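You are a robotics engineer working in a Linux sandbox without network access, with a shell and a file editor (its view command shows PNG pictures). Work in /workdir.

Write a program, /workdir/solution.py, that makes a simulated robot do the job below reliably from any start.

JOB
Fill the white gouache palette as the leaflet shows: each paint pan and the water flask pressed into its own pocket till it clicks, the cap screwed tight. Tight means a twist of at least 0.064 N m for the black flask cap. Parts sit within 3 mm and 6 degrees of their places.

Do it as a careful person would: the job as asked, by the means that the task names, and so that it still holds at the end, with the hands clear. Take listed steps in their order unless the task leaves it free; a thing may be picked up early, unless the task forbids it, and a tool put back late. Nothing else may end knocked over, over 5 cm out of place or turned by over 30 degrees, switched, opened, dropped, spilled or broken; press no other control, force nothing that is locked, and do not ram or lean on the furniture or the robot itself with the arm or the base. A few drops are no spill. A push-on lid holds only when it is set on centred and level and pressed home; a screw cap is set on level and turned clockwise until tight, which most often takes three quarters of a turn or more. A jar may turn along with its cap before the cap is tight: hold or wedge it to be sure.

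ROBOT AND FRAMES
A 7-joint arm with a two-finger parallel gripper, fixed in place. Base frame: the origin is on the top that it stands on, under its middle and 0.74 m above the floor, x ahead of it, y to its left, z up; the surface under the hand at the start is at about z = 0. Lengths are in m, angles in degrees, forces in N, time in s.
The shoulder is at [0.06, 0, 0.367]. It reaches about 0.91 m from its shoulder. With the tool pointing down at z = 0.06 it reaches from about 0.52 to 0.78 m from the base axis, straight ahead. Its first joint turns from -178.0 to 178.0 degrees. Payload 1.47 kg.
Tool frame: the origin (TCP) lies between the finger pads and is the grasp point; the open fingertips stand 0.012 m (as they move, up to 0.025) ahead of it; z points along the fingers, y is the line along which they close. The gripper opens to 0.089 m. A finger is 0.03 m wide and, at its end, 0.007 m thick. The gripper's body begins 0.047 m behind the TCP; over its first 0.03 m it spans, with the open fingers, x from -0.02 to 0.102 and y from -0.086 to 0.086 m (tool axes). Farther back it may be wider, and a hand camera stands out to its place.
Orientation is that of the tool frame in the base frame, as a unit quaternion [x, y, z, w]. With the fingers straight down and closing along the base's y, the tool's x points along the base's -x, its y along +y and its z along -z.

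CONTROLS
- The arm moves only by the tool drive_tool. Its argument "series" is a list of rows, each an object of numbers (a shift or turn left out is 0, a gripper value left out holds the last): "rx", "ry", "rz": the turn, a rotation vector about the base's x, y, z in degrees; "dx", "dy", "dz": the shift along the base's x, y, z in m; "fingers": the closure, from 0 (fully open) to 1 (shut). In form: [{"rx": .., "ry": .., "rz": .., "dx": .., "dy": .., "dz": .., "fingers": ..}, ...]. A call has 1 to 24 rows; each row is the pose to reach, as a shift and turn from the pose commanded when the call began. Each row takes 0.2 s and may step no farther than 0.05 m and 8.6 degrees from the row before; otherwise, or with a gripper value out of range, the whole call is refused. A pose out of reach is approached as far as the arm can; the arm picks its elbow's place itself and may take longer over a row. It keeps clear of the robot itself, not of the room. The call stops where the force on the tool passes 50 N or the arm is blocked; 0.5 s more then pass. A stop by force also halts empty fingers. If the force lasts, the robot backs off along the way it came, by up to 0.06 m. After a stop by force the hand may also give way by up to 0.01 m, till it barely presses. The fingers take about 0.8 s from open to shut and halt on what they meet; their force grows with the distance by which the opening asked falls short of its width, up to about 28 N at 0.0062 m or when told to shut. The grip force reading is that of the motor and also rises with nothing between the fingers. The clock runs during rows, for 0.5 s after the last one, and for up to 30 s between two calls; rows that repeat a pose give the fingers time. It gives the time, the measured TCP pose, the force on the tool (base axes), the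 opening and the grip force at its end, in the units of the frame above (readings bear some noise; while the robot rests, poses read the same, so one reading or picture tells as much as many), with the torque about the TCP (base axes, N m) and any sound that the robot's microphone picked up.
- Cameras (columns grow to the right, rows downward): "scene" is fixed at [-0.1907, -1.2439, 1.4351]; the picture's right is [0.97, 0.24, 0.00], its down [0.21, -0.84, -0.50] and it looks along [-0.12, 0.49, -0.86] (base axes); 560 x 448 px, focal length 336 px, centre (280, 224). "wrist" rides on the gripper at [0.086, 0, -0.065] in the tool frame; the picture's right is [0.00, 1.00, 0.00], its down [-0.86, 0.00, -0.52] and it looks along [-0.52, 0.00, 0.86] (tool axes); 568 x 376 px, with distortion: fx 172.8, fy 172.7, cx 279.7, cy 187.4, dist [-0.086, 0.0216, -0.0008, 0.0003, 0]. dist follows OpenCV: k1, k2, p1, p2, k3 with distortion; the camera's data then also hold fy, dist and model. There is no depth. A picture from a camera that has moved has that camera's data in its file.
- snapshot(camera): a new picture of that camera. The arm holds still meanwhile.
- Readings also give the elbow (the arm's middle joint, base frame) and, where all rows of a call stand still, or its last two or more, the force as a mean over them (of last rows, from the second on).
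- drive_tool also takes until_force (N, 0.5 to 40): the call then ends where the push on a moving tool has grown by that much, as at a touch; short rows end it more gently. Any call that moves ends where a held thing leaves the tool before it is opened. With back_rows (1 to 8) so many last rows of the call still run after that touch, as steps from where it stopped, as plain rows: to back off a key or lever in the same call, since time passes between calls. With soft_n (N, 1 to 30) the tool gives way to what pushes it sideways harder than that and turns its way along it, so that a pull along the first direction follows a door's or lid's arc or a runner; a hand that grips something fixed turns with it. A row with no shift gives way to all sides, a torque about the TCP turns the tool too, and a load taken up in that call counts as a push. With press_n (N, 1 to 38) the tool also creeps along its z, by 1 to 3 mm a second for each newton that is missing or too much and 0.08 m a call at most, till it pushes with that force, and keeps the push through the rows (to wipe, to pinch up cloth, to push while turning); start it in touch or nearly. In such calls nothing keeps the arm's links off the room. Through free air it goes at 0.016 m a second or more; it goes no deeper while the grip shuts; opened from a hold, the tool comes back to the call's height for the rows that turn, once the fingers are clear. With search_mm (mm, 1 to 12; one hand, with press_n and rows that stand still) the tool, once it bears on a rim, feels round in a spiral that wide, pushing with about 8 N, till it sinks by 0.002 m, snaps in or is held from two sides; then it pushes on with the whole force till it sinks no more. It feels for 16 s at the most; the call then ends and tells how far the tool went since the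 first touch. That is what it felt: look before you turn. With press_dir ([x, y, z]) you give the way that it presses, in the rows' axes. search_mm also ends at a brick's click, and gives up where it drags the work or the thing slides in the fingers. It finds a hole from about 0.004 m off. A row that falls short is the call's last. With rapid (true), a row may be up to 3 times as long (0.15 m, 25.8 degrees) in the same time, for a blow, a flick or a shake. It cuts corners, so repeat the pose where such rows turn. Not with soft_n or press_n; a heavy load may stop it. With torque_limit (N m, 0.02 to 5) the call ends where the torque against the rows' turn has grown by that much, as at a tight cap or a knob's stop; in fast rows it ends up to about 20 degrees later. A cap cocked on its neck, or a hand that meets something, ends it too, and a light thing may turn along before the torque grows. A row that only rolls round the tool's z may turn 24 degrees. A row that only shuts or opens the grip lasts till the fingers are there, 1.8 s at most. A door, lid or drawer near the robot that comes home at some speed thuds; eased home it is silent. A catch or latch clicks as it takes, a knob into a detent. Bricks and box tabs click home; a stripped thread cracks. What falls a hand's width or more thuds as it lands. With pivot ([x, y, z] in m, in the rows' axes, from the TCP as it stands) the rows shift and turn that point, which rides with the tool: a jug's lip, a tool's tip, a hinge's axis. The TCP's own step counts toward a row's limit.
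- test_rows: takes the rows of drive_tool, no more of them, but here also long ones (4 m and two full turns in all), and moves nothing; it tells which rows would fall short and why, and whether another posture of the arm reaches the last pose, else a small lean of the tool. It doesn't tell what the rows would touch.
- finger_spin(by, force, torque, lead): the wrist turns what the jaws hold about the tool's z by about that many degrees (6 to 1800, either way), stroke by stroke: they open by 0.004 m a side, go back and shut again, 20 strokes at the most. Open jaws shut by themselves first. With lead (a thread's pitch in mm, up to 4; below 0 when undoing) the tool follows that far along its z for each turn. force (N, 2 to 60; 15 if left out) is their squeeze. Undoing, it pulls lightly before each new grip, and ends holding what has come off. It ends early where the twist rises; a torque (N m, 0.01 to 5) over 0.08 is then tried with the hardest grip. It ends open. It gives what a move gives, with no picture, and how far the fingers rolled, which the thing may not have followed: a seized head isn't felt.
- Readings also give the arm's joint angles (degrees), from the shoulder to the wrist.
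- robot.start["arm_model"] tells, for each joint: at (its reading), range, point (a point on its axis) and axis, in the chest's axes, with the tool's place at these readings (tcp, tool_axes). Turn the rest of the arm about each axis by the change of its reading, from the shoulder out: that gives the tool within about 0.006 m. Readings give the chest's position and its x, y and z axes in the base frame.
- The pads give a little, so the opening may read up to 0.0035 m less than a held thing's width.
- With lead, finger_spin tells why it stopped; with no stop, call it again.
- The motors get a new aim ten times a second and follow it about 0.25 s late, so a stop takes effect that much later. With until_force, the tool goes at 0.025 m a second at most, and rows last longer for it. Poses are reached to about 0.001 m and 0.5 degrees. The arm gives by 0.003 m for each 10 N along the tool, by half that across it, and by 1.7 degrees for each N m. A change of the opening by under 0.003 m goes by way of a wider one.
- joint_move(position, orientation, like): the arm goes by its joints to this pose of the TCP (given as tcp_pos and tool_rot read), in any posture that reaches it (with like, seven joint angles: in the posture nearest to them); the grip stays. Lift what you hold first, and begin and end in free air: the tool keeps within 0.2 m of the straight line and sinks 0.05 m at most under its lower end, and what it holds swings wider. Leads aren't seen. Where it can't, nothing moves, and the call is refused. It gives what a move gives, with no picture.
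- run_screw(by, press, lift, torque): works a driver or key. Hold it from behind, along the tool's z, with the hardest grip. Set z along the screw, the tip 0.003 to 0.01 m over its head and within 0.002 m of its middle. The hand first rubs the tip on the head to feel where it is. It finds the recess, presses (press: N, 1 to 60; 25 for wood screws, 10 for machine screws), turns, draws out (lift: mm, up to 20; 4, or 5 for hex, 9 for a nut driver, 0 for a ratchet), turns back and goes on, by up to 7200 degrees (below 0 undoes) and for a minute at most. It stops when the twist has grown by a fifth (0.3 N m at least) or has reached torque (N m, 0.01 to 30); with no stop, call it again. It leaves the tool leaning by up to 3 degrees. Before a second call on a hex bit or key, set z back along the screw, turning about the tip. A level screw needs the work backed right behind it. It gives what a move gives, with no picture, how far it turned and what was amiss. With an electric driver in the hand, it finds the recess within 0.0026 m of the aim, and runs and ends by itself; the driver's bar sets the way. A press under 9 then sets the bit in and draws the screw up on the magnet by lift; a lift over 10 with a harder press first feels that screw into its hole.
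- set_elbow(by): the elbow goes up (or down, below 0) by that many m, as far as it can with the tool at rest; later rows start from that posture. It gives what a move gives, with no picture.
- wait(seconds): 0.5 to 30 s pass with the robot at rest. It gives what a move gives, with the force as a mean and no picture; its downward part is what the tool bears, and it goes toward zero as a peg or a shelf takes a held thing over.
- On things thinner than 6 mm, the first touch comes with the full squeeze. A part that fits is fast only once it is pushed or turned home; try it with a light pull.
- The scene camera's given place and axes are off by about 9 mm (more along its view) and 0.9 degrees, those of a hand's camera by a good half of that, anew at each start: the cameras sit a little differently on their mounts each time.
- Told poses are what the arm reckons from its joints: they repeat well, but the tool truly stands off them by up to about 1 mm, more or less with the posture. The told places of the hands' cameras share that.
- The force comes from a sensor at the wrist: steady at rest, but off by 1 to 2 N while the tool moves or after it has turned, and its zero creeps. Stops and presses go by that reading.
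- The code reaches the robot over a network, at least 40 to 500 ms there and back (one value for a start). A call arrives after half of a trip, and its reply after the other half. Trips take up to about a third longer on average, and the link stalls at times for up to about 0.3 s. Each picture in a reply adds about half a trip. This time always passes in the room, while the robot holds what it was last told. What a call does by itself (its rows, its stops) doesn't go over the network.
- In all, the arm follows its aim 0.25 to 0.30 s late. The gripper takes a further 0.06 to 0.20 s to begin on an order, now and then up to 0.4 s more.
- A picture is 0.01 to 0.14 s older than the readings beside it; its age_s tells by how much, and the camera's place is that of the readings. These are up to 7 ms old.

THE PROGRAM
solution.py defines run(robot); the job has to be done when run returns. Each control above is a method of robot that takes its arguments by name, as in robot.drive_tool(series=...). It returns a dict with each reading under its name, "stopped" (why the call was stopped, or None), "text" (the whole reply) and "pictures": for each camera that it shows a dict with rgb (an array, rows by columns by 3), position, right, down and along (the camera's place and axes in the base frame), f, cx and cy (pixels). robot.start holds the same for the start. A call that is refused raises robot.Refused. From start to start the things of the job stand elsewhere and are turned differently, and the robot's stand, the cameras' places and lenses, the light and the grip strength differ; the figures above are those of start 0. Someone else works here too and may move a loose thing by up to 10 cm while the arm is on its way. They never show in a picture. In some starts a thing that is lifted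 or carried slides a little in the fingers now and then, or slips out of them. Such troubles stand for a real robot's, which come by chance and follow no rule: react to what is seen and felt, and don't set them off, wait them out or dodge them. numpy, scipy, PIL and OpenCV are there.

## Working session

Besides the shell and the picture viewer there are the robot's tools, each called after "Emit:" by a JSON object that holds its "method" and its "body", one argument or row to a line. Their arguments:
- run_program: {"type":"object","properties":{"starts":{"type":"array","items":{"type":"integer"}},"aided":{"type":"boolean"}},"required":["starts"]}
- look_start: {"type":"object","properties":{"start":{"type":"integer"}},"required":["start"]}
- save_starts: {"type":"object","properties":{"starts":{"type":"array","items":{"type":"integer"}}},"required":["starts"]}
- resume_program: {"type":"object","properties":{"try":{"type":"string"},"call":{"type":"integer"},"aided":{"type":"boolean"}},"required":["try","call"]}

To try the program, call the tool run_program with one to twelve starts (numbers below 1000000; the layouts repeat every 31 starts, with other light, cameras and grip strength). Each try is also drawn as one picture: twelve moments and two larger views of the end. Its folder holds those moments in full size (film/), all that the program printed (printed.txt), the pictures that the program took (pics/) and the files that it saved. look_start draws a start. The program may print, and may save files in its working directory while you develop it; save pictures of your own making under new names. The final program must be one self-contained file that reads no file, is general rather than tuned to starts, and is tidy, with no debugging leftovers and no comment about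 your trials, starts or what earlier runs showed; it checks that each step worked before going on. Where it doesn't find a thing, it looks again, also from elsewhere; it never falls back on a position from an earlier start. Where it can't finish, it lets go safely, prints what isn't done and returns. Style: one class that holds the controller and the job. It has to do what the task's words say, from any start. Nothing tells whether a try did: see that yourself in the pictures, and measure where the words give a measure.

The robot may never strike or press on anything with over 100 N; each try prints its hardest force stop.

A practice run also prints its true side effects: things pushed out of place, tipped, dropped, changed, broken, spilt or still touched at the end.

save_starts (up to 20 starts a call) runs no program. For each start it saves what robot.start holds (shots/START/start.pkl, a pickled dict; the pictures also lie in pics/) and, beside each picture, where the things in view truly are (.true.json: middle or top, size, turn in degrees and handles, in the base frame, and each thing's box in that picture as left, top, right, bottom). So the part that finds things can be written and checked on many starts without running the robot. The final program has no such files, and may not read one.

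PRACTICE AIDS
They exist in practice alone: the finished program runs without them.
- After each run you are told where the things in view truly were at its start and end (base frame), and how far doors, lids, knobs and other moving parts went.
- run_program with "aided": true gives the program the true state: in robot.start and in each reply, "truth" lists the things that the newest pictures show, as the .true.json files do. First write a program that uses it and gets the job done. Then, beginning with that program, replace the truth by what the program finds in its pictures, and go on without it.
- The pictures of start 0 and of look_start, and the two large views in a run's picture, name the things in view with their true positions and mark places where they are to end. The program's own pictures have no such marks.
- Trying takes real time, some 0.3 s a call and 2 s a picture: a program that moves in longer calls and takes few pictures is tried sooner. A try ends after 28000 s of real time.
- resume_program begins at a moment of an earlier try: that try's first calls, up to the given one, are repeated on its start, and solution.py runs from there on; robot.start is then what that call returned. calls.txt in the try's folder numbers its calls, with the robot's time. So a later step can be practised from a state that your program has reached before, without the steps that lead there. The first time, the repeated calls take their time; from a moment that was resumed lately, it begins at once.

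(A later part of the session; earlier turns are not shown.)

```bash
cd /workdir; ls; wc -l src/*.py; cat dev/x_state.py dev/x6.py; cat dev/build.sh
```

```text
__pycache__
dev
m_scene0.png
m_scene1.png
m_wrist0.png
m_wrist1.png
pics
runs
shots
solution.py
src
start0
survey.py
v.png
v2.png
  169 src/00_head.py
   77 src/05_shapes.py
   29 src/10_class.py
  242 src/20_arm.py
   77 src/30_cam.py
  143 src/40_palette.py
  124 src/50_detect.py
  284 src/55_fit.py
  120 src/60_plan.py
  291 src/70_job.py
    4 src/90_run.py
 1560 total

def resumed(robot):
    j=object.__new__(Dev); j.robot=robot; j.sounds=[]; j.take_readings(robot.start); j.shots=[]; j.log=open('log.txt','w')
    vars(j).update(random=np.random.default_rng(0),clutter_map=None,held=None,failed_grasps=[],last_view=None,cap_top=UP)
    vars(j).update({'mount':np.array([[0.0003479958044428245, -0.8570654968139136, -0.5152073495885316, 0.08557062872937127], [0.9999991035167687, 0.0009644212532725141, -0.000928901127838555, -0.00029999999999996696], [0.001293006024407303, -0.515206564460087, 0.8570650640836173, -0.06477127062872934], [0.0, 0.0, 0.0, 1.0]]),'mount_error':np.array([[0.9999826293942504, -0.005519410764317765, 0.0020680944311224823, 0.0010841001865124493], [0.0055180928050766005, 0.9999845688378034, 0.0006424469371639082, -0.0008405587355015431], [-0.002071608446562357, -0.0006310238404708733, 0.9999976551209292, -0.00419119176116273], [0.0, 0.0, 0.0, 1.0]]),'white':np.array([223.93031311035156, 212.19601440429688, 176.4459228515625]),'palette':np.array([[-0.7074395231503077, 0.7067738825712687, 0.0, 0.47454343516859177], [-0.7067738825712686, -0.7074395231503077, 0.0, 0.07746105528430852], [0.0, 0.0, 1.0, 0.0], [0.0, 0.0, 0.0, 1.0]]),'leaflet':np.array([[-0.7074395231503077, 0.7067738825712687, 0.0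, 0.5494428287849331], [-0.7067738825712686, -0.7074395231503077, 0.0, -0.03712550952982824], [0.0, 0.0, 1.0, 0.0], [0.0, 0.0, 0.0, 1.0]]),'clutter':[[np.array([[-0.0004706789672714194, 0.9999998892306489, 0.0, 0.221561444139886], [-0.9999998892306488, -0.00047067896727152853, 0.0, -0.32900645048973776], [0.0, 0.0, 1.0, 0.03], [0.0, 0.0, 0.0, 1.0]]),np.array([0.03181980133056641, 0.03712310314178467, 0.03]),0.005],[np.array([[-0.0004706789672714194, 0.9999998892306489, 0.0, 0.221561444139886], [-0.9999998892306488, -0.00047067896727152853, 0.0, -0.32900645048973776], [0.0, 0.0, 1.0, 0.055], [0.0, 0.0, 0.0, 1.0]]),np.array([0.006819801330566408, 0.01212310314178467, 0.055]),0.005],[np.array([[-0.7074395231503077, 0.7067738825712687, 0.0, 0.9218841105612772], [-0.7067738825712686, -0.7074395231503077, 0.0, 0.28054372352366397], [0.0, 0.0, 1.0, 0.03], [0.0, 0.0, 0.0, 1.0]]),np.array([0.08, 0.1575, 0.03]),0.005],[np.array([[-0.7074395231503077, 0.7067738825712687, 0.0, 0.9218841105612772], [-0.7067738825712686, -0.7074395231503077, 0.0, 0.28054372352366397], [0.0, 0.0, 1.0, 0.055], [0.0, 0.0, 0.0, 1.0]]),np.array([0.055, 0.1325, 0.055]),0.005],[np.array([[-0.04390743016152985, 0.9990356037582497, 0.0, -0.07879935323661014], [-0.9990356037582496, -0.04390743016152993, 0.0, -0.0891424077548452], [0.0, 0.0, 1.0, 0.03], [0.0, 0.0, 0.0, 1.0]]),np.array([0.04515069007873535, 0.06265810012817383, 0.03]),0.005],[np.array([[-0.04390743016152985, 0.9990356037582497, 0.0, -0.07879935323661014], [-0.9990356037582496, -0.04390743016152993, 0.0, -0.0891424077548452], [0.0, 0.0, 1.0, 0.055], [0.0, 0.0, 0.0, 1.0]]),np.array([0.02015069007873535, 0.037658100128173826, 0.055]),0.005]],'parts':{'orange':np.array([[0.10199026027651005, -0.9947853973640389, -1.771217891158602e-16, 0.20002400725879757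], [0.9947853973640389, 0.10199026027651002, 4.783031298991987e-16, 0.00719842680369605], [-4.642507367012452e-16, -2.273074062889029e-16, 0.9999999999999996, 0.007000000000000005], [0.0, 0.0, 0.0, 1.0]]),'red':np.array([[-0.8090708145038572, -0.5877111681073154, -6.267710692624259e-16, 0.5886931015348448], [0.5877111681073152, -0.8090708145038575, 8.125673955915737e-16, 0.2732479789701002], [-9.875505504621661e-16, 2.938616478459243e-16, 0.9999999999999999, 0.016000000000000014], [0.0, 0.0, 0.0, 1.0]]),'blue':np.array([[-0.45513786940576245, -0.8904209789940843, 1.85920273631466e-15, 0.5710828173929917], [0.8904209789940841, -0.4551378694057622, -1.937214187734715e-15, 0.34612193964356935], [2.5875774248944995e-15, 7.395214339627602e-16, 0.9999999999999997, 0.016000000000000035], [0.0, 0.0, 0.0, 1.0]]),'green':np.array([[0.20684742509730739, -0.9251222608731746, 0.3183754782760756, 0.39073277600058864], [0.9400528406831686, 0.09774680639975243, -0.32672039814213294, -0.19018477537958745], [0.27113612716515373, 0.3668710458397543, 0.889882484528337, 0.014810475396785965], [0.0, 0.0, 0.0, 1.0]]),'brown':np.array([[-0.8654192896244016, -0.5010483540996781, -2.1273024188920536e-15, 0.6251720732497333], [0.5010483540996781, -0.8654192896244013, -1.9311911222098202e-15, 0.3069522060546167], [-8.856354595207886e-16, -2.7513540563552008e-15, 1.0, 0.016000000000000052], [0.0, 0.0, 0.0, 1.0]]),'flask':np.array([[-0.14320283444308837, 2.874856948047838e-15, -0.98969336069687, 0.32623244643562427], [-0.9896933606968702, -5.360830547342569e-16, 0.14320283444308834, 0.15616370780837105], [-1.1989610384531848e-16, 0.9999999999999998, 2.9143836371376872e-15, 0.015000000000000074], [0.0, 0.0, 0.0, 1.0]]),'cap':np.array([[0.7596735559745216, -0.6503046119727467, -2.5040994288087628e-15,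 0.31737811237590735], [0.6503046119727465, 0.7596735559745216, 3.869810252323187e-15, 0.06297981471492013], [-6.161860707240989e-16, -4.567894039080939e-15, 0.9999999999999994, 0.016500000000000063], [0.0, 0.0, 0.0, 1.0]]),'yellow':np.array([[-0.7074395231503077, 0.7067738825712687, 0.0, 0.5297383620670546], [-0.7067738825712686, -0.7074395231503077, 0.0, 0.16370211305074217], [0.0, 0.0, 1.0, 0.026], [0.0, 0.0, 0.0, 1.0]])},'seated':['yellow'],'sounds':['snap'],'arm_model':{'at':np.array([33.89, 4.07, 6.58, 114.47, -0.58, 61.44, -139.3]),'range':np.array([[-175.0, 175.0], [-116.0, 118.0], [-175.0, 175.0], [-3.0, 181.0], [-175.0, 175.0], [-95.0, 178.0], [-175.0, 175.0]]),'point':np.array([[0.06, 0.0, 0.0], [0.06, 0.0, 0.0], [0.0773, 0.0116, 0.2923], [0.1171, 0.0456, 0.2886], [0.3737, 0.2655, 0.1931], [0.3737, 0.2655, 0.1931], [0.4314, 0.3151, 0.0962]]),'axis':np.array([[0.0, 0.0, 1.0], [-0.5576, 0.8301, 0.0], [0.059, 0.0396, 0.9975], [-0.6489, 0.7608, 0.0081], [0.666, 0.5731, -0.4775], [-0.6526, 0.7577, -0.0007], [0.001, -0.0001, -1.0]]),'slides':np.array([False, False, False, False, False, False, False]),'tcp':np.array([0.4316, 0.3151, -0.0536]),'tool_axes':np.array([[-1.0, -0.0005, -0.001], [-0.0005, 1.0, -0.0001], [0.001, -0.0001, -1.0]])}})
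    j.shoot()
    return j

def run(robot):
    j=resumed(robot)
    print(j.tool.round(3),j.reply['joint angles'],j.reply['gripper_width'])
    g=j.tool@shift(z=STAND_OFF)
    for k in range(2):
        j.slide(g,0.005,until_force=6.0); print(((inverse(g)@j.tool)[:3,3]*1e3).round(1),j.reply['text'][:520].replace('\n',' | '))
    j.shoot()
    sp=j.hand_spheres(j.reply['gripper_width']); ob=j.obstacles(skip='orange')
    for i in range(len(ob[0])):
        o=tuple(a[i:i+1] for a in ob); c=[j.clearance(j.tool,s[None],o) for s in sp]
        if min(c)<0.012: print(i,o[1].round(3),round(min(c),4),sp[np.argmin(c)].round(3))
cd /workdir; cat src/[0-8]*.py dev/tail.py $@ > solution.py; python -m py_compile solution.py
```

```bash
cd /workdir; cat src/00_head.py src/05_shapes.py src/10_class.py src/20_arm.py
```

```text
"""Fill the gouache palette: six paint pans, the water flask, then the flask's screw cap.

Everything is found with the wrist camera. Poses are 4 x 4 matrices in the base frame. The palette
frame has its origin on the table under the palette's middle, with x towards the flask pocket and y
towards the mixing wells. A part's frame lies in the middle of its bounding box, with z up.
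"""
import functools
import heapq
import itertools
from types import SimpleNamespace

import cv2
import numpy as np
from numpy.lib.stride_tricks import sliding_window_view
from scipy.ndimage import map_coordinates
from scipy.optimize import least_squares
from scipy.spatial.transform import Rotation

# The leaflet's steps. The pans fill the pockets in this order, from the end far from the flask.
PANS = ("yellow", "orange", "red", "blue", "green", "brown")
STEPS = PANS + ("flask", "cap")

# The paints after white balance: hue and its tolerance (degrees), least and greatest saturation.
PAINTS = {"yellow": (77, 12, 0.42, 2.0), "orange": (53, 12, 0.52, 2.0), "red": (28, 11, 0.45, 2.0),
          "blue": (264, 30, 0.28, 2.0), "green": (145, 35, 0.13, 2.0), "brown": (44, 11, 0.16, 0.66)}
FLASK_HUE = 235

# Sizes of the set (half sizes where so named).
HALF = {**dict.fromkeys(PANS, np.array([0.010, 0.016, 0.007])),
        "flask": np.array([0.020, 0.015, 0.026]), "cap": np.array([0.015, 0.015, 0.0075])}
BULK = {**{name: [(0.0, half)] for name, half in HALF.items()},
        "flask": [(-0.0065, (0.020, 0.015, 0.0195)), (0.0195, (0.010, 0.010, 0.0065))]}
BOARD_HALF, BOARD_TOP = (0.310, 0.125), 0.009
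PLATE_HALF, PLATE_TOP = (0.1245, 0.0545), 0.019
CLEATS_HALF, CLEATS_TOP = ((0.088, 0.068), (0.138, 0.039)), 0.0155
PAN_FRAME = SimpleNamespace(at=(-0.0325, -0.022), half=(0.0808, 0.0193), top=0.023)
FLASK_FRAME = SimpleNamespace(at=(0.092, 0.0), half=(0.0244, 0.0194), top=0.029)
POCKETS = {name: SimpleNamespace(at=(-0.100 + 0.027 * i, -0.022), half=(0.0105, 0.0165), top=0.023)
           for i, name in enumerate(PANS)}
POCKETS["flask"] = SimpleNamespace(at=FLASK_FRAME.at, half=(0.0206, 0.0156), top=FLASK_FRAME.top)
LEAFLET_HALF, LEAFLET_SLOPE = (0.210, 0.165), 54.0
GRIP_LEVEL = {**dict.fromkeys(PANS, -0.0003), "flask": -0.004, "cap": -0.002}
FLASK_SHOULDER, CAP_HEIGHT = 0.011, 0.022
WORK_AREA = (0.54, 0.33)

# Fitting: a close-up's pixel size, the cost of an edge that does not show, and the worth of paint against edges.
CELL, MISSING_EDGE, PAINT_WORTH = 0.0004, 0.15, 150.0
LEAST_EDGES, LEAST_PAINT = {**dict.fromkeys(PANS, 0.33), "flask": 0.38, "cap": 0.38}, 0.35
BROAD_FIT = [(24, 0.0025, 0.0008, 3), (12, 0.0015, 0.0004, 4)]
FINE_FIT = [(6, 0.001, 0.0004, 3), (4, 0.0007, 0, 4), (2, 0.0004, 0, 7), (1, 0.0002, 0, 6)]

# Sizes of the robot.
SHOULDER = np.array([0.06, 0.0, 0.367])
UPPER_ARM, UPPER_ARM_KINK = 0.2977, np.radians(10.16)
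FOREARM, FOREARM_KINK = 0.3512, np.radians(12.75)
WRIST_BACK, WRIST_ASIDE = 0.247, 0.076
FULL_STRETCH, FULL_OPENING = 0.645, 0.0889

# Handling: the empty hand's least height on its way, how far it stops short of a part, how much wider it opens,
# and how high a part is held over its seat before it goes in.
CRUISE_HEIGHT, STAND_OFF, GRIP_PLAY = 0.105, 0.045, 0.012
HOVER = {**dict.fromkeys(PANS, 0.015), "flask": 0.02, "cap": 0.023}
UPRIGHT_REGRIP, LYING_REGRIP, LEAST_GAP = 4.0, 11.0, 0.0007
CAP_TORQUE, CAP_LEAD, CAP_TURN, CAP_TRAVEL = 0.11, 3.0, 680.0, 0.005
UP = np.array([0.0, 0.0, 1.0])


def shift(x=0.0, y=0.0, z=0.0):
    pose = np.eye(4)
    pose[:3, 3] = x, y, z
    return pose


def turn(x=0.0, y=0.0, z=0.0):
    """The pose that turns by a rotation vector given in degrees."""
    pose = np.eye(4)
    pose[:3, :3] = cv2.Rodrigues(np.radians([x, y, z], dtype=float))[0]
    return pose


def placed(pose, position):
    """The pose's orientation at another position."""
    result = pose.copy()
    result[:3, 3] = position
    return result


def apply(pose, points):
    return np.asarray(points, float) @ pose[:3, :3].T + pose[:3, 3]


def inverse(pose):
    result = np.eye(4)
    result[:3, :3] = pose[:3, :3].T
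    result[:3, 3] = -pose[:3, 3] @ pose[:3, :3]
    return result


def rotation_between(start, end):
    """The rotation vector (base axes, degrees) that leads from one orientation to another."""
    return Rotation.from_matrix(end[:3, :3] @ start[:3, :3].T).as_rotvec(degrees=True)


def distance(a, b):
    return float(np.linalg.norm(np.asarray(a) - b))


def is_near(pose, other, metres, degrees):
    return distance(pose[:3, 3], other[:3, 3]) < metres and np.linalg.norm(rotation_between(pose, other)) < degrees


def unit(vector):
    return vector / max(np.linalg.norm(vector), 1e-9)


def wrap(degrees):
    return (degrees + 180.0) % 360.0 - 180.0


def angle_between(a, b):
    return float(np.degrees(np.arccos(np.clip(unit(a) @ unit(b), -1.0, 1.0))))


def pointing_down(yaw):
    return turn(z=yaw) @ turn(y=180.0)


def lean_and_yaw(tool):
    """Split a tool orientation into turn(*lean) @ pointing_down(yaw)."""
    back = -tool[:3, 2]
    lean = unit(np.array([-back[1], back[0], 0.0])) * angle_between(UP, back)
    upright = turn(*-lean) @ tool
    return lean, float(np.degrees(np.arctan2(-upright[0, 1], upright[1, 1])))


def fingertip_reach(opening):
    """How far the fingertips stand ahead of the TCP; they swing on links 55 mm long."""
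    return np.sqrt(0.055 ** 2 - (opening / 2 - 0.009) ** 2) - 0.030


def block(frame, at, half, top, foot=0.0, margin=0.0):
    """An upright obstacle, as (pose, half sizes, margin)."""
    return frame @ shift(at[0], at[1], (top + foot) / 2), np.array([half[0], half[1], (top - foot) / 2]), margin


def hidden(points, eyes, middle, half):
    """Which points a box hides from each of the eyes."""
    rays = eyes[:, None] - points + 1e-9
    centre, spread = (middle - points) / rays, np.abs(half / rays)
    enter, leave = (centre - spread).max(axis=2), (centre + spread).min(axis=2)
    return (enter < leave) & (leave > 0) & (enter < 1)


def by_cost(options):
    return sorted(options, key=lambda pair: pair[0])


def cheapest_first(options, surcharge):
    """Reorder sorted (cost, option) pairs by cost plus surcharge, working out surcharges only as far as needed."""
    waiting = []
    for number, (cost, option) in enumerate(options):
        while waiting and waiting[0][0] <= cost:
            yield heapq.heappop(waiting)[::2]
        total = cost + surcharge(option)
        if np.isfinite(total):
            heapq.heappush(waiting, (total, number, option))
    yield from (entry[::2] for entry in sorted(waiting))


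def rectangle(half_x, half_y):
    return np.array([[half_x, -half_y], [half_x, half_y], [-half_x, half_y], [-half_x, -half_y]])


def circle(radius):
    angles = np.radians(np.arange(0, 360, 15))
    return radius * np.c_[np.cos(angles), np.sin(angles)]


def sides(outline):
    """The sides of an outline as (start, end, outward normal)."""
    corners = np.c_[outline, np.zeros(len(outline))]
    return [(start, end, unit(np.cross(end - start, UP))) for start, end in zip(corners, np.roll(corners, -1, axis=0))]


def loop(outline, z, slopes, soft=False):
    """Edges round an outline, between two faces whose normals rise by these angles. Soft edges show only in profile."""
    return [(start + UP * z, end + UP * z, *(out * np.cos(slope) + UP * np.sin(slope) for slope in np.radians(slopes)), soft)
            for start, end, out in sides(outline)]


def uprights(outline, foot, top, soft=False):
    walls = sides(outline)
    return [(wall[0] + UP * foot, wall[0] + UP * top, wall[2], last[2], soft)
            for wall, last in zip(walls, walls[-1:] + walls)]


def shape(edges, painted, solids=()):
    """A part's looks: short pieces of its edges, patches of its paint, and boxes (middle, half) that hide edges."""
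    pieces = []
    for start, end, *rest in edges:
        count = max(1, round(distance(start, end) / 0.0045))
        pieces += [(start + (end - start) * (i + 0.5) / count, (end - start) / count, *rest) for i in range(count)]
    points, steps, left, right, soft = map(np.array, zip(*pieces))
    spots, areas = map(np.array, zip(*painted))
    return SimpleNamespace(points=points, steps=steps, left=left, right=right, soft=soft, spots=spots, areas=areas,
                           solids=solids)


def dabs(reach):
    """Small patches round a part's middle, enough to check its colour."""
    return [(unit(np.array(way)) * reach, unit(np.array(way)) * 2e-6)
            for way in itertools.product((-1, 0, 1), repeat=3) if any(way)]


def pan_shape():
    """A white foot, a band of paint, a thin white rim and paint on top."""
    body = rectangle(0.010, 0.016)
    edges = (loop(body, -0.0063, (0, -90)) + loop(body, -0.001, (0, 0)) + loop(body, 0.0059, (0, 0))
             + loop(body, 0.007, (0, 90), True) + loop(rectangle(0.0086, 0.0146), 0.007, (90, 90))
             + uprights(body, -0.0063, 0.007))
    painted = [([x, y, 0.007], UP * 2.1e-5) for x in np.linspace(-0.0065, 0.0065, 4) for y in np.linspace(-0.0125, 0.0125, 6)]
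    painted += [(start + (end - start) * share + UP * 0.0025, out * distance(start, end) * 0.0014)
                for start, end, out in sides(body) for share in np.linspace(0.1, 0.9, 5)]
    return shape(edges, painted)


def flask_shape():
    body, neck = rectangle(0.020, 0.015), circle(0.0098)
    edges = (loop(body, -0.026, (0, -90)) + loop(body, FLASK_SHOULDER, (0, 45)) + uprights(body, -0.026, FLASK_SHOULDER)
             + loop(rectangle(0.0175, 0.0125), 0.0135, (45, 90), True) + loop(neck, 0.026, (0, 90))
             + loop(circle(0.008), 0.026, (90, 90)) + uprights(neck, 0.015, 0.026, True))
    return shape(edges, dabs(0.012), [((0, 0, -0.007), (0.0175, 0.0125, 0.018)), ((0, 0, 0.019), (0.0068, 0.0068, 0.0065))])


def cap_shape():
    """A short cylinder whose bore shows at its open end."""
    rim = circle(0.015)
    return shape(loop(rim, -0.0075, (0, -90)) + loop(rim, 0.0075, (0, 90)) + uprights(rim, -0.0075, 0.0075, True)
                 + loop(circle(0.011), -0.0075, (-90, -90)), dabs(0.007))


STAND = [block(np.eye(4), (0.0, 0.041), (0.138, 0.177), 0.102, foot=0.066, margin=0.002),
         block(np.eye(4), (0.0, 0.0), (0.11, 0.11), 0.066), block(np.eye(4), (-0.095, 0.17), (0.04, 0.04), 1.0)]
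SHAPES = {**dict.fromkeys(PANS, pan_shape()), "flask": flask_shape(), "cap": cap_shape()}


class PaletteFiller:
    """Finds the palette and its loose parts, and fits the parts in the leaflet's order."""

    def __init__(self, robot):
        self.robot = robot
        self.random = np.random.default_rng(0)
        self.sounds = []
        self.take_readings(robot.start)
        self.arm_model = {key: np.array(value) for key, value in robot.start["arm_model"].items()}
        self.mount = inverse(self.tool) @ self.told_camera(robot.start["pictures"]["wrist"])
        self.mount_error = np.eye(4)
        self.white = None
        self.palette = None
        self.leaflet = None
        self.clutter_map = None
        self.clutter = []
        self.parts = {}
        self.last_view = None
        self.seated = []
        self.held = None
        self.failed_grasps = []

    def require(self, condition, complaint):
        if not condition:
            raise RuntimeError(complaint)

    def note(self, *words):
        print(f"[{self.reply['t']:.0f}]", *words)

    # ------------------------------------------------------------------ arm

    def command(self, control, **arguments):
        """Call a control and keep its readings."""
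        reply = getattr(self.robot, control)(**arguments)
        self.take_readings(reply)
        return reply

    def take_readings(self, reply):
        self.reply = reply
        self.tool = shift(*reply["tcp_pos"])
        self.tool[:3, :3] = Rotation.from_quat(reply["tool_rot"]).as_matrix()
        self.sounds += str(reply.get("heard") or "").replace(",", " ").split()

    def rows(self, path):
        keys = ("dx", "dy", "dz", "rx", "ry", "rz")
        steps = (np.r_[pose[:3, 3] - self.tool[:3, 3], rotation_between(self.tool, pose)] for pose in path)
        return [dict(zip(keys, map(float, step))) for step in steps]

    def drive(self, path, **options):
        """Drive through closely spaced poses. Tells whether the arm got through without a stop."""
        while path:
            path = self.straight(self.tool, path[0]) + path[1:]
            leg, path = path[:20], path[20:]
            reply = self.command("drive_tool", series=self.rows(leg), **options)
            if reply["stopped"] or not is_near(self.tool, leg[-1], 0.004, 3.0):
                return False
        return True

    def straight(self, start, goal, step=0.04):
        way, spin = goal[:3, 3] - start[:3, 3], rotation_between(start, goal)
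        count = int(max(np.linalg.norm(way) / step, np.linalg.norm(spin) / 7.0)) + 1
        return [placed(turn(*spin * share) @ start, start[:3, 3] + way * share)
                for share in np.arange(1, count + 1) / count]

    def slide(self, goal, step=0.04, **options):
        return self.drive(self.straight(self.tool, goal, step), **options)

    def swing(self, start, goal, extra_yaw):
        """Poses on an arc round the shoulder, with the hand turning by extra_yaw beyond the short way."""
        ends = []
        for pose in (start, goal):
            x, y, z = pose[:3, 3] - SHOULDER
            lean, yaw = lean_and_yaw(pose)
            ends.append(np.r_[np.hypot(x, y), np.arctan2(y, x), z, yaw, lean])
        change = ends[1] - ends[0]
        change[3] = wrap(change[3]) + extra_yaw
        length = np.linalg.norm([change[0], change[1] * max(ends[0][0], ends[1][0]), change[2]])
        count = int(max(length / 0.04, (abs(change[3]) + np.linalg.norm(change[4:])) / 7.5)) + 1
        path = []
        for share in np.arange(1, count + 1) / count:
            radius, bearing, z, yaw, *lean = ends[0] + change * share
            position = SHOULDER + [radius * np.cos(bearing), radius * np.sin(bearing), z]
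            path.append(placed(turn(*lean) @ pointing_down(yaw), position))
        return path

    def posture(self, tool):
        """The arm's posture for a tool pose, with the elbow up."""
        axis = tool[:3, 2]
        outward = unit((tool[:3, 3] - SHOULDER) * [1, 1, 0])
        aside = unit(outward - axis * (outward @ axis))
        for _ in range(3):
            way = tool[:3, 3] - WRIST_BACK * axis - WRIST_ASIDE * aside - SHOULDER
            stretch = np.linalg.norm(way)
            rise, ahead = np.arcsin(way[2] / stretch), unit(way * [1, 1, 0])
            upper, lower = (np.arccos(np.clip((stretch ** 2 + a ** 2 - b ** 2) / (2 * stretch * a), -1.0, 1.0))
                            for a, b in ((UPPER_ARM, FOREARM), (FOREARM, UPPER_ARM)))
            pitch = rise - lower - FOREARM_KINK
            forearm = ahead * np.cos(pitch) + UP * np.sin(pitch)
            aside = unit(forearm - axis * (forearm @ axis))
            aside = aside if aside @ outward + aside[2] > 0 else -aside
        hinge, elbow_hinge = np.cross(aside, axis), np.cross(UP, ahead)
        shoulder = np.pi / 2 - rise - upper - UPPER_ARM_KINK
        joints = np.degrees([np.arctan2(way[1], way[0]), shoulder, 0.0, np.pi / 2 - pitch - shoulder,
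                             np.arctan2(np.cross(elbow_hinge, hinge) @ forearm, elbow_hinge @ hinge),
                             np.arctan2(forearm @ aside, forearm @ axis),
                             np.arctan2(-aside @ tool[:3, 1], aside @ tool[:3, 0])])
        return SimpleNamespace(stretch=stretch, bend=joints[5], roll=joints[6], joints=joints)

    def strain(self, tool):
        """A cost that is zero for an easy posture and passes one near the arm's limits."""
        arm = self.posture(tool)
        return (max(0.0, (arm.stretch - 0.615) / 0.025) ** 3 + max(0.0, (0.20 - arm.stretch) / 0.06) ** 2
                + max(0.0, (abs(arm.roll) - 140.0) / 35.0) ** 2 + max(0.0, (20.0 - arm.bend) / 60.0))

    @functools.lru_cache(maxsize=64)
    def hand_spheres(self, opening):
        """The hand and wrist as rows of x, y, z and radius in the tool frame."""
        tip, pad = fingertip_reach(opening), opening / 2
        half = [(x, pad + y, tip - back, 0.0) for x in np.linspace(-0.015, 0.015, 5)
                for back, thick in ((0, 0.007), (0.006, 0.007), (0.013, 0.007), (0.02, 0.011), (0.035, 0.011))
                for y in (0.0, thick)]
        for x in (-0.006, 0.006):
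            half += [(x, pad + 0.014, tip - 0.046, 0.012), (x, pad + 0.026, tip - 0.061, 0.017),
                     (x, pad / 2 + 0.032, tip / 2 - 0.076, 0.018), (x, 0.035, -0.09, 0.025)]
        half += [(0.0, 0.02, -0.068, 0.025), (0.084, 0.012, -0.068, 0.024)]
        middle = [(0.055, 0.0, -0.09, 0.025), (0.0, 0.0, -0.115, 0.052), (0.0, 0.0, -0.16, 0.052),
                  (0.0, 0.0, -WRIST_BACK, WRIST_ASIDE + 0.04)]
        return np.vstack([half, np.array(half) * [1, -1, 1, 1], middle])

    def moving_spheres(self):
        """The hand as it is now, with the part that it holds."""
        spheres = self.hand_spheres(self.reply["gripper_width"])
        if self.held:
            outline = np.array(list(itertools.product((-1, 0, 1), repeat=3))) * HALF[self.held.name]
            spheres = np.vstack([spheres, np.c_[apply(self.held.in_hand, outline), np.zeros(27)]])
        return spheres

    def obstacles(self, skip=None):
        """All that the hand has to keep clear of, but for the part named, as stacked boxes with margins."""
        boxes = [block(np.eye(4), (0, 0), (3, 3), 0.0, foot=-1.0)] + STAND + self.clutter
        if self.palette is not None:
            boxes += [block(self.palette, (0, 0), BOARD_HALF, BOARD_TOP, foot=-0.1),
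                      block(self.palette, (0, 0), PLATE_HALF, PLATE_TOP)]
            boxes += [block(self.palette, (0, 0), half, CLEATS_TOP) for half in CLEATS_HALF]
            boxes += [block(self.palette, wall.at, wall.half, wall.top) for wall in (PAN_FRAME, FLASK_FRAME)]
            boxes.append(block(self.leaflet @ turn(x=LEAFLET_SLOPE), (0, LEAFLET_HALF[1]),
                               np.add(LEAFLET_HALF, (0.015, 0.0)), 0.0, foot=-0.2, margin=0.005))
        boxes += [(pose @ shift(z=level), half, 0.0) for name, pose in self.parts.items() if name != skip
                  for level, half in BULK[name]]
        return self.stacked(boxes)

    def stacked(self, boxes):
        poses, halves, margins = map(np.array, zip(*boxes))
        return poses[:, :3, :3], poses[:, None, :3, 3], halves[:, None], margins[:, None]

    def clearance(self, tool, spheres, obstacles):
        """The smallest gap between spheres that ride on the tool and the obstacles."""
        axes, middles, halves, margins = obstacles
        beyond = np.abs((apply(tool, spheres[:, :3]) - middles) @ axes) - halves
        gaps = np.linalg.norm(np.maximum(beyond, 0.0), axis=2) + np.minimum(beyond.max(axis=2), 0.0)
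        return float((gaps - margins - spheres[:, 3]).min())

    def can_follow(self, path):
        """Whether the arm, moving its joints as little as it can, gets along a path elbow up and within its ranges."""
        joints, (lowest, highest) = np.array(self.reply["joint angles"]), self.arm_model["range"].T
        for goal in path:
            for _ in range(3):
                tool, jacobian = self.kinematics(joints)
                error = np.r_[goal[:3, 3] - tool[:3, 3], np.radians(rotation_between(tool, goal))]
                joints = joints + np.degrees(np.linalg.solve(jacobian @ jacobian.T + 1e-4 * np.eye(6), error) @ jacobian)
            if (not is_near(tool, goal, 0.002, 1.0) or (joints < lowest + 2).any() or (joints > highest - 2).any()
                    or abs(joints[2]) > 70.0):
                return False
        return True

    def in_reach(self, path):
        """Whether the robot itself takes a path to be in its reach."""
        sample = path[::-1][::len(path) // 24 + 1][::-1]
        try:
            return "fall short" not in self.robot.test_rows(series=self.rows(sample))["text"]
        except self.robot.Refused:
            return False

    def least_gap(self, path, spheres, obstacles):
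        return min(self.clearance(pose, spheres, obstacles)
                   for start, end in zip(path, path[1:]) for pose in self.straight(start, end, 0.012))

    def way_out(self, tool, height, spheres, obstacles):
        """A way up to a height, as (least gap, last pose): along the tool's axis, else straight up or inwards."""
        back = tool[:3, 2] / min(tool[2, 2], -0.3)
        inward = unit((SHOULDER - tool[:3, 3]) * [1, 1, 0])
        options = []
        for way in (back, (back + UP) / 2, UP, UP + inward / 2):
            pose = shift(*way * max(height - tool[2, 3], 0.0)) @ tool
            if self.posture(pose).stretch < FULL_STRETCH:
                options.append((self.least_gap([tool, pose], spheres, obstacles), pose))
                if options[-1][0] > 0.0:
                    return options[-1]
        return options[0] if options else (-np.inf, tool)

    def rise(self, height):
        return self.slide(self.way_out(self.tool, height, self.moving_spheres(), self.obstacles())[1])

    def route(self, goal, then=()):
        """The lowest clear path (up, across, down) to goal from where the poses in `then` can be reached."""
        spheres, obstacles = self.moving_spheres(), self.obstacles()
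        stays_low = self.held or is_near(self.tool, goal, 0.03, 15.0)
        lowest = max(self.tool[2, 3], goal[2, 3], 0.0 if stays_low else CRUISE_HEIGHT)
        onward = [pose for ends in zip([goal, *then], then) for pose in self.straight(*ends)]
        for extra_yaw in (0.0, -360.0, 360.0):
            for height in lowest + np.array([0.0, 0.012, 0.025, 0.05, 0.08, 0.12, 0.17, 0.23]):
                (_, start), (gap, end) = (self.way_out(pose, height, spheres, obstacles) for pose in (self.tool, goal))
                across = self.swing(start, end, extra_yaw)
                if gap > 0.0 and self.least_gap([start] + across, spheres, obstacles) > 0.008:
                    path = self.straight(self.tool, start) + across + self.straight(end, goal)
                    if self.can_follow(path + onward) and self.in_reach(path + onward):
                        return path
                    break
        return None

    def kinematics(self, joints):
        """The tool's pose for joint angles, and how it shifts and turns for each radian of each joint."""
        model, pose, points, axes = self.arm_model, shift(z=SHOULDER[2]), [], []
        for angle, point, axis in zip(joints - model["at"], model["point"], model["axis"]):
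            points.append(apply(pose, point))
            axes.append(pose[:3, :3] @ axis)
            pose = pose @ shift(*point) @ turn(*axis * angle) @ shift(*-point)
        tool = shift(*model["tcp"])
        tool[:3, :3] = model["tool_axes"].T
        tool = pose @ tool
        return tool, np.c_[np.cross(axes, tool[:3, 3] - points), axes].T

    def centre_arm(self, roll):
        """Rise into free air, then go by the joints to an easy, elbow-up posture with the hand down at that roll."""
        spheres, obstacles = self.moving_spheres(), self.obstacles()
        for height in max(self.tool[2, 3], CRUISE_HEIGHT) + np.arange(0.0, 0.3, 0.04):
            self.rise(height)
            outward = (self.tool[:3, 3] - SHOULDER) * [1, 1, 0]
            place = SHOULDER + unit(outward) * np.clip(np.linalg.norm(outward), 0.3, 0.55)
            easy = placed(pointing_down(0.0), [*place[:2], height])
            easy = easy @ turn(z=roll - self.posture(easy).roll)
            joints = self.posture(easy).joints
            if all(self.clearance(self.kinematics(step)[0], spheres, obstacles) > 0.035
                   for step in np.linspace(self.reply["joint angles"], joints, 30)):
                try:
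                    self.command("joint_move", position=easy[:3, 3].tolist(), like=joints.tolist(),
                                 orientation=Rotation.from_matrix(easy[:3, :3]).as_quat().tolist())
                    return
                except self.robot.Refused as e:
                    self.note("joint move refused", e)
                    continue

    def travel(self, goals):
        """Go to the first of the (pose, poses to follow, label) that there is a route to, and return its label."""
        if abs(self.reply["joint angles"][2]) > 25.0 and not self.held:
            self.centre_arm(np.clip(self.reply["joint angles"][6], -150.0, 150.0))
        any_goal, *rounds = itertools.tee(goals, 4)
        self.require(next(any_goal, None), "there is no room for the hand")
        for limit, options in zip((3, 30, 30), rounds):
            routes = ((self.route(goal, then), label) for goal, then, label in itertools.islice(options, limit))
            path, label = next((pair for pair in routes if pair[0]), (None, None))
            if path and self.drive(path):
                return label
            self.require(not (path and self.reply["stopped"]), f"the arm was stopped ({self.reply['stopped']})")
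            self.note("centring the arm", bool(path), self.reply["joint angles"])
            self.centre_arm(0.0)
        raise RuntimeError("there is no clear way for the arm")

    def set_opening(self, opening):
        self.command("drive_tool", series=[{"fingers": float(np.clip(1 - opening / FULL_OPENING, 0, 1))}])
```

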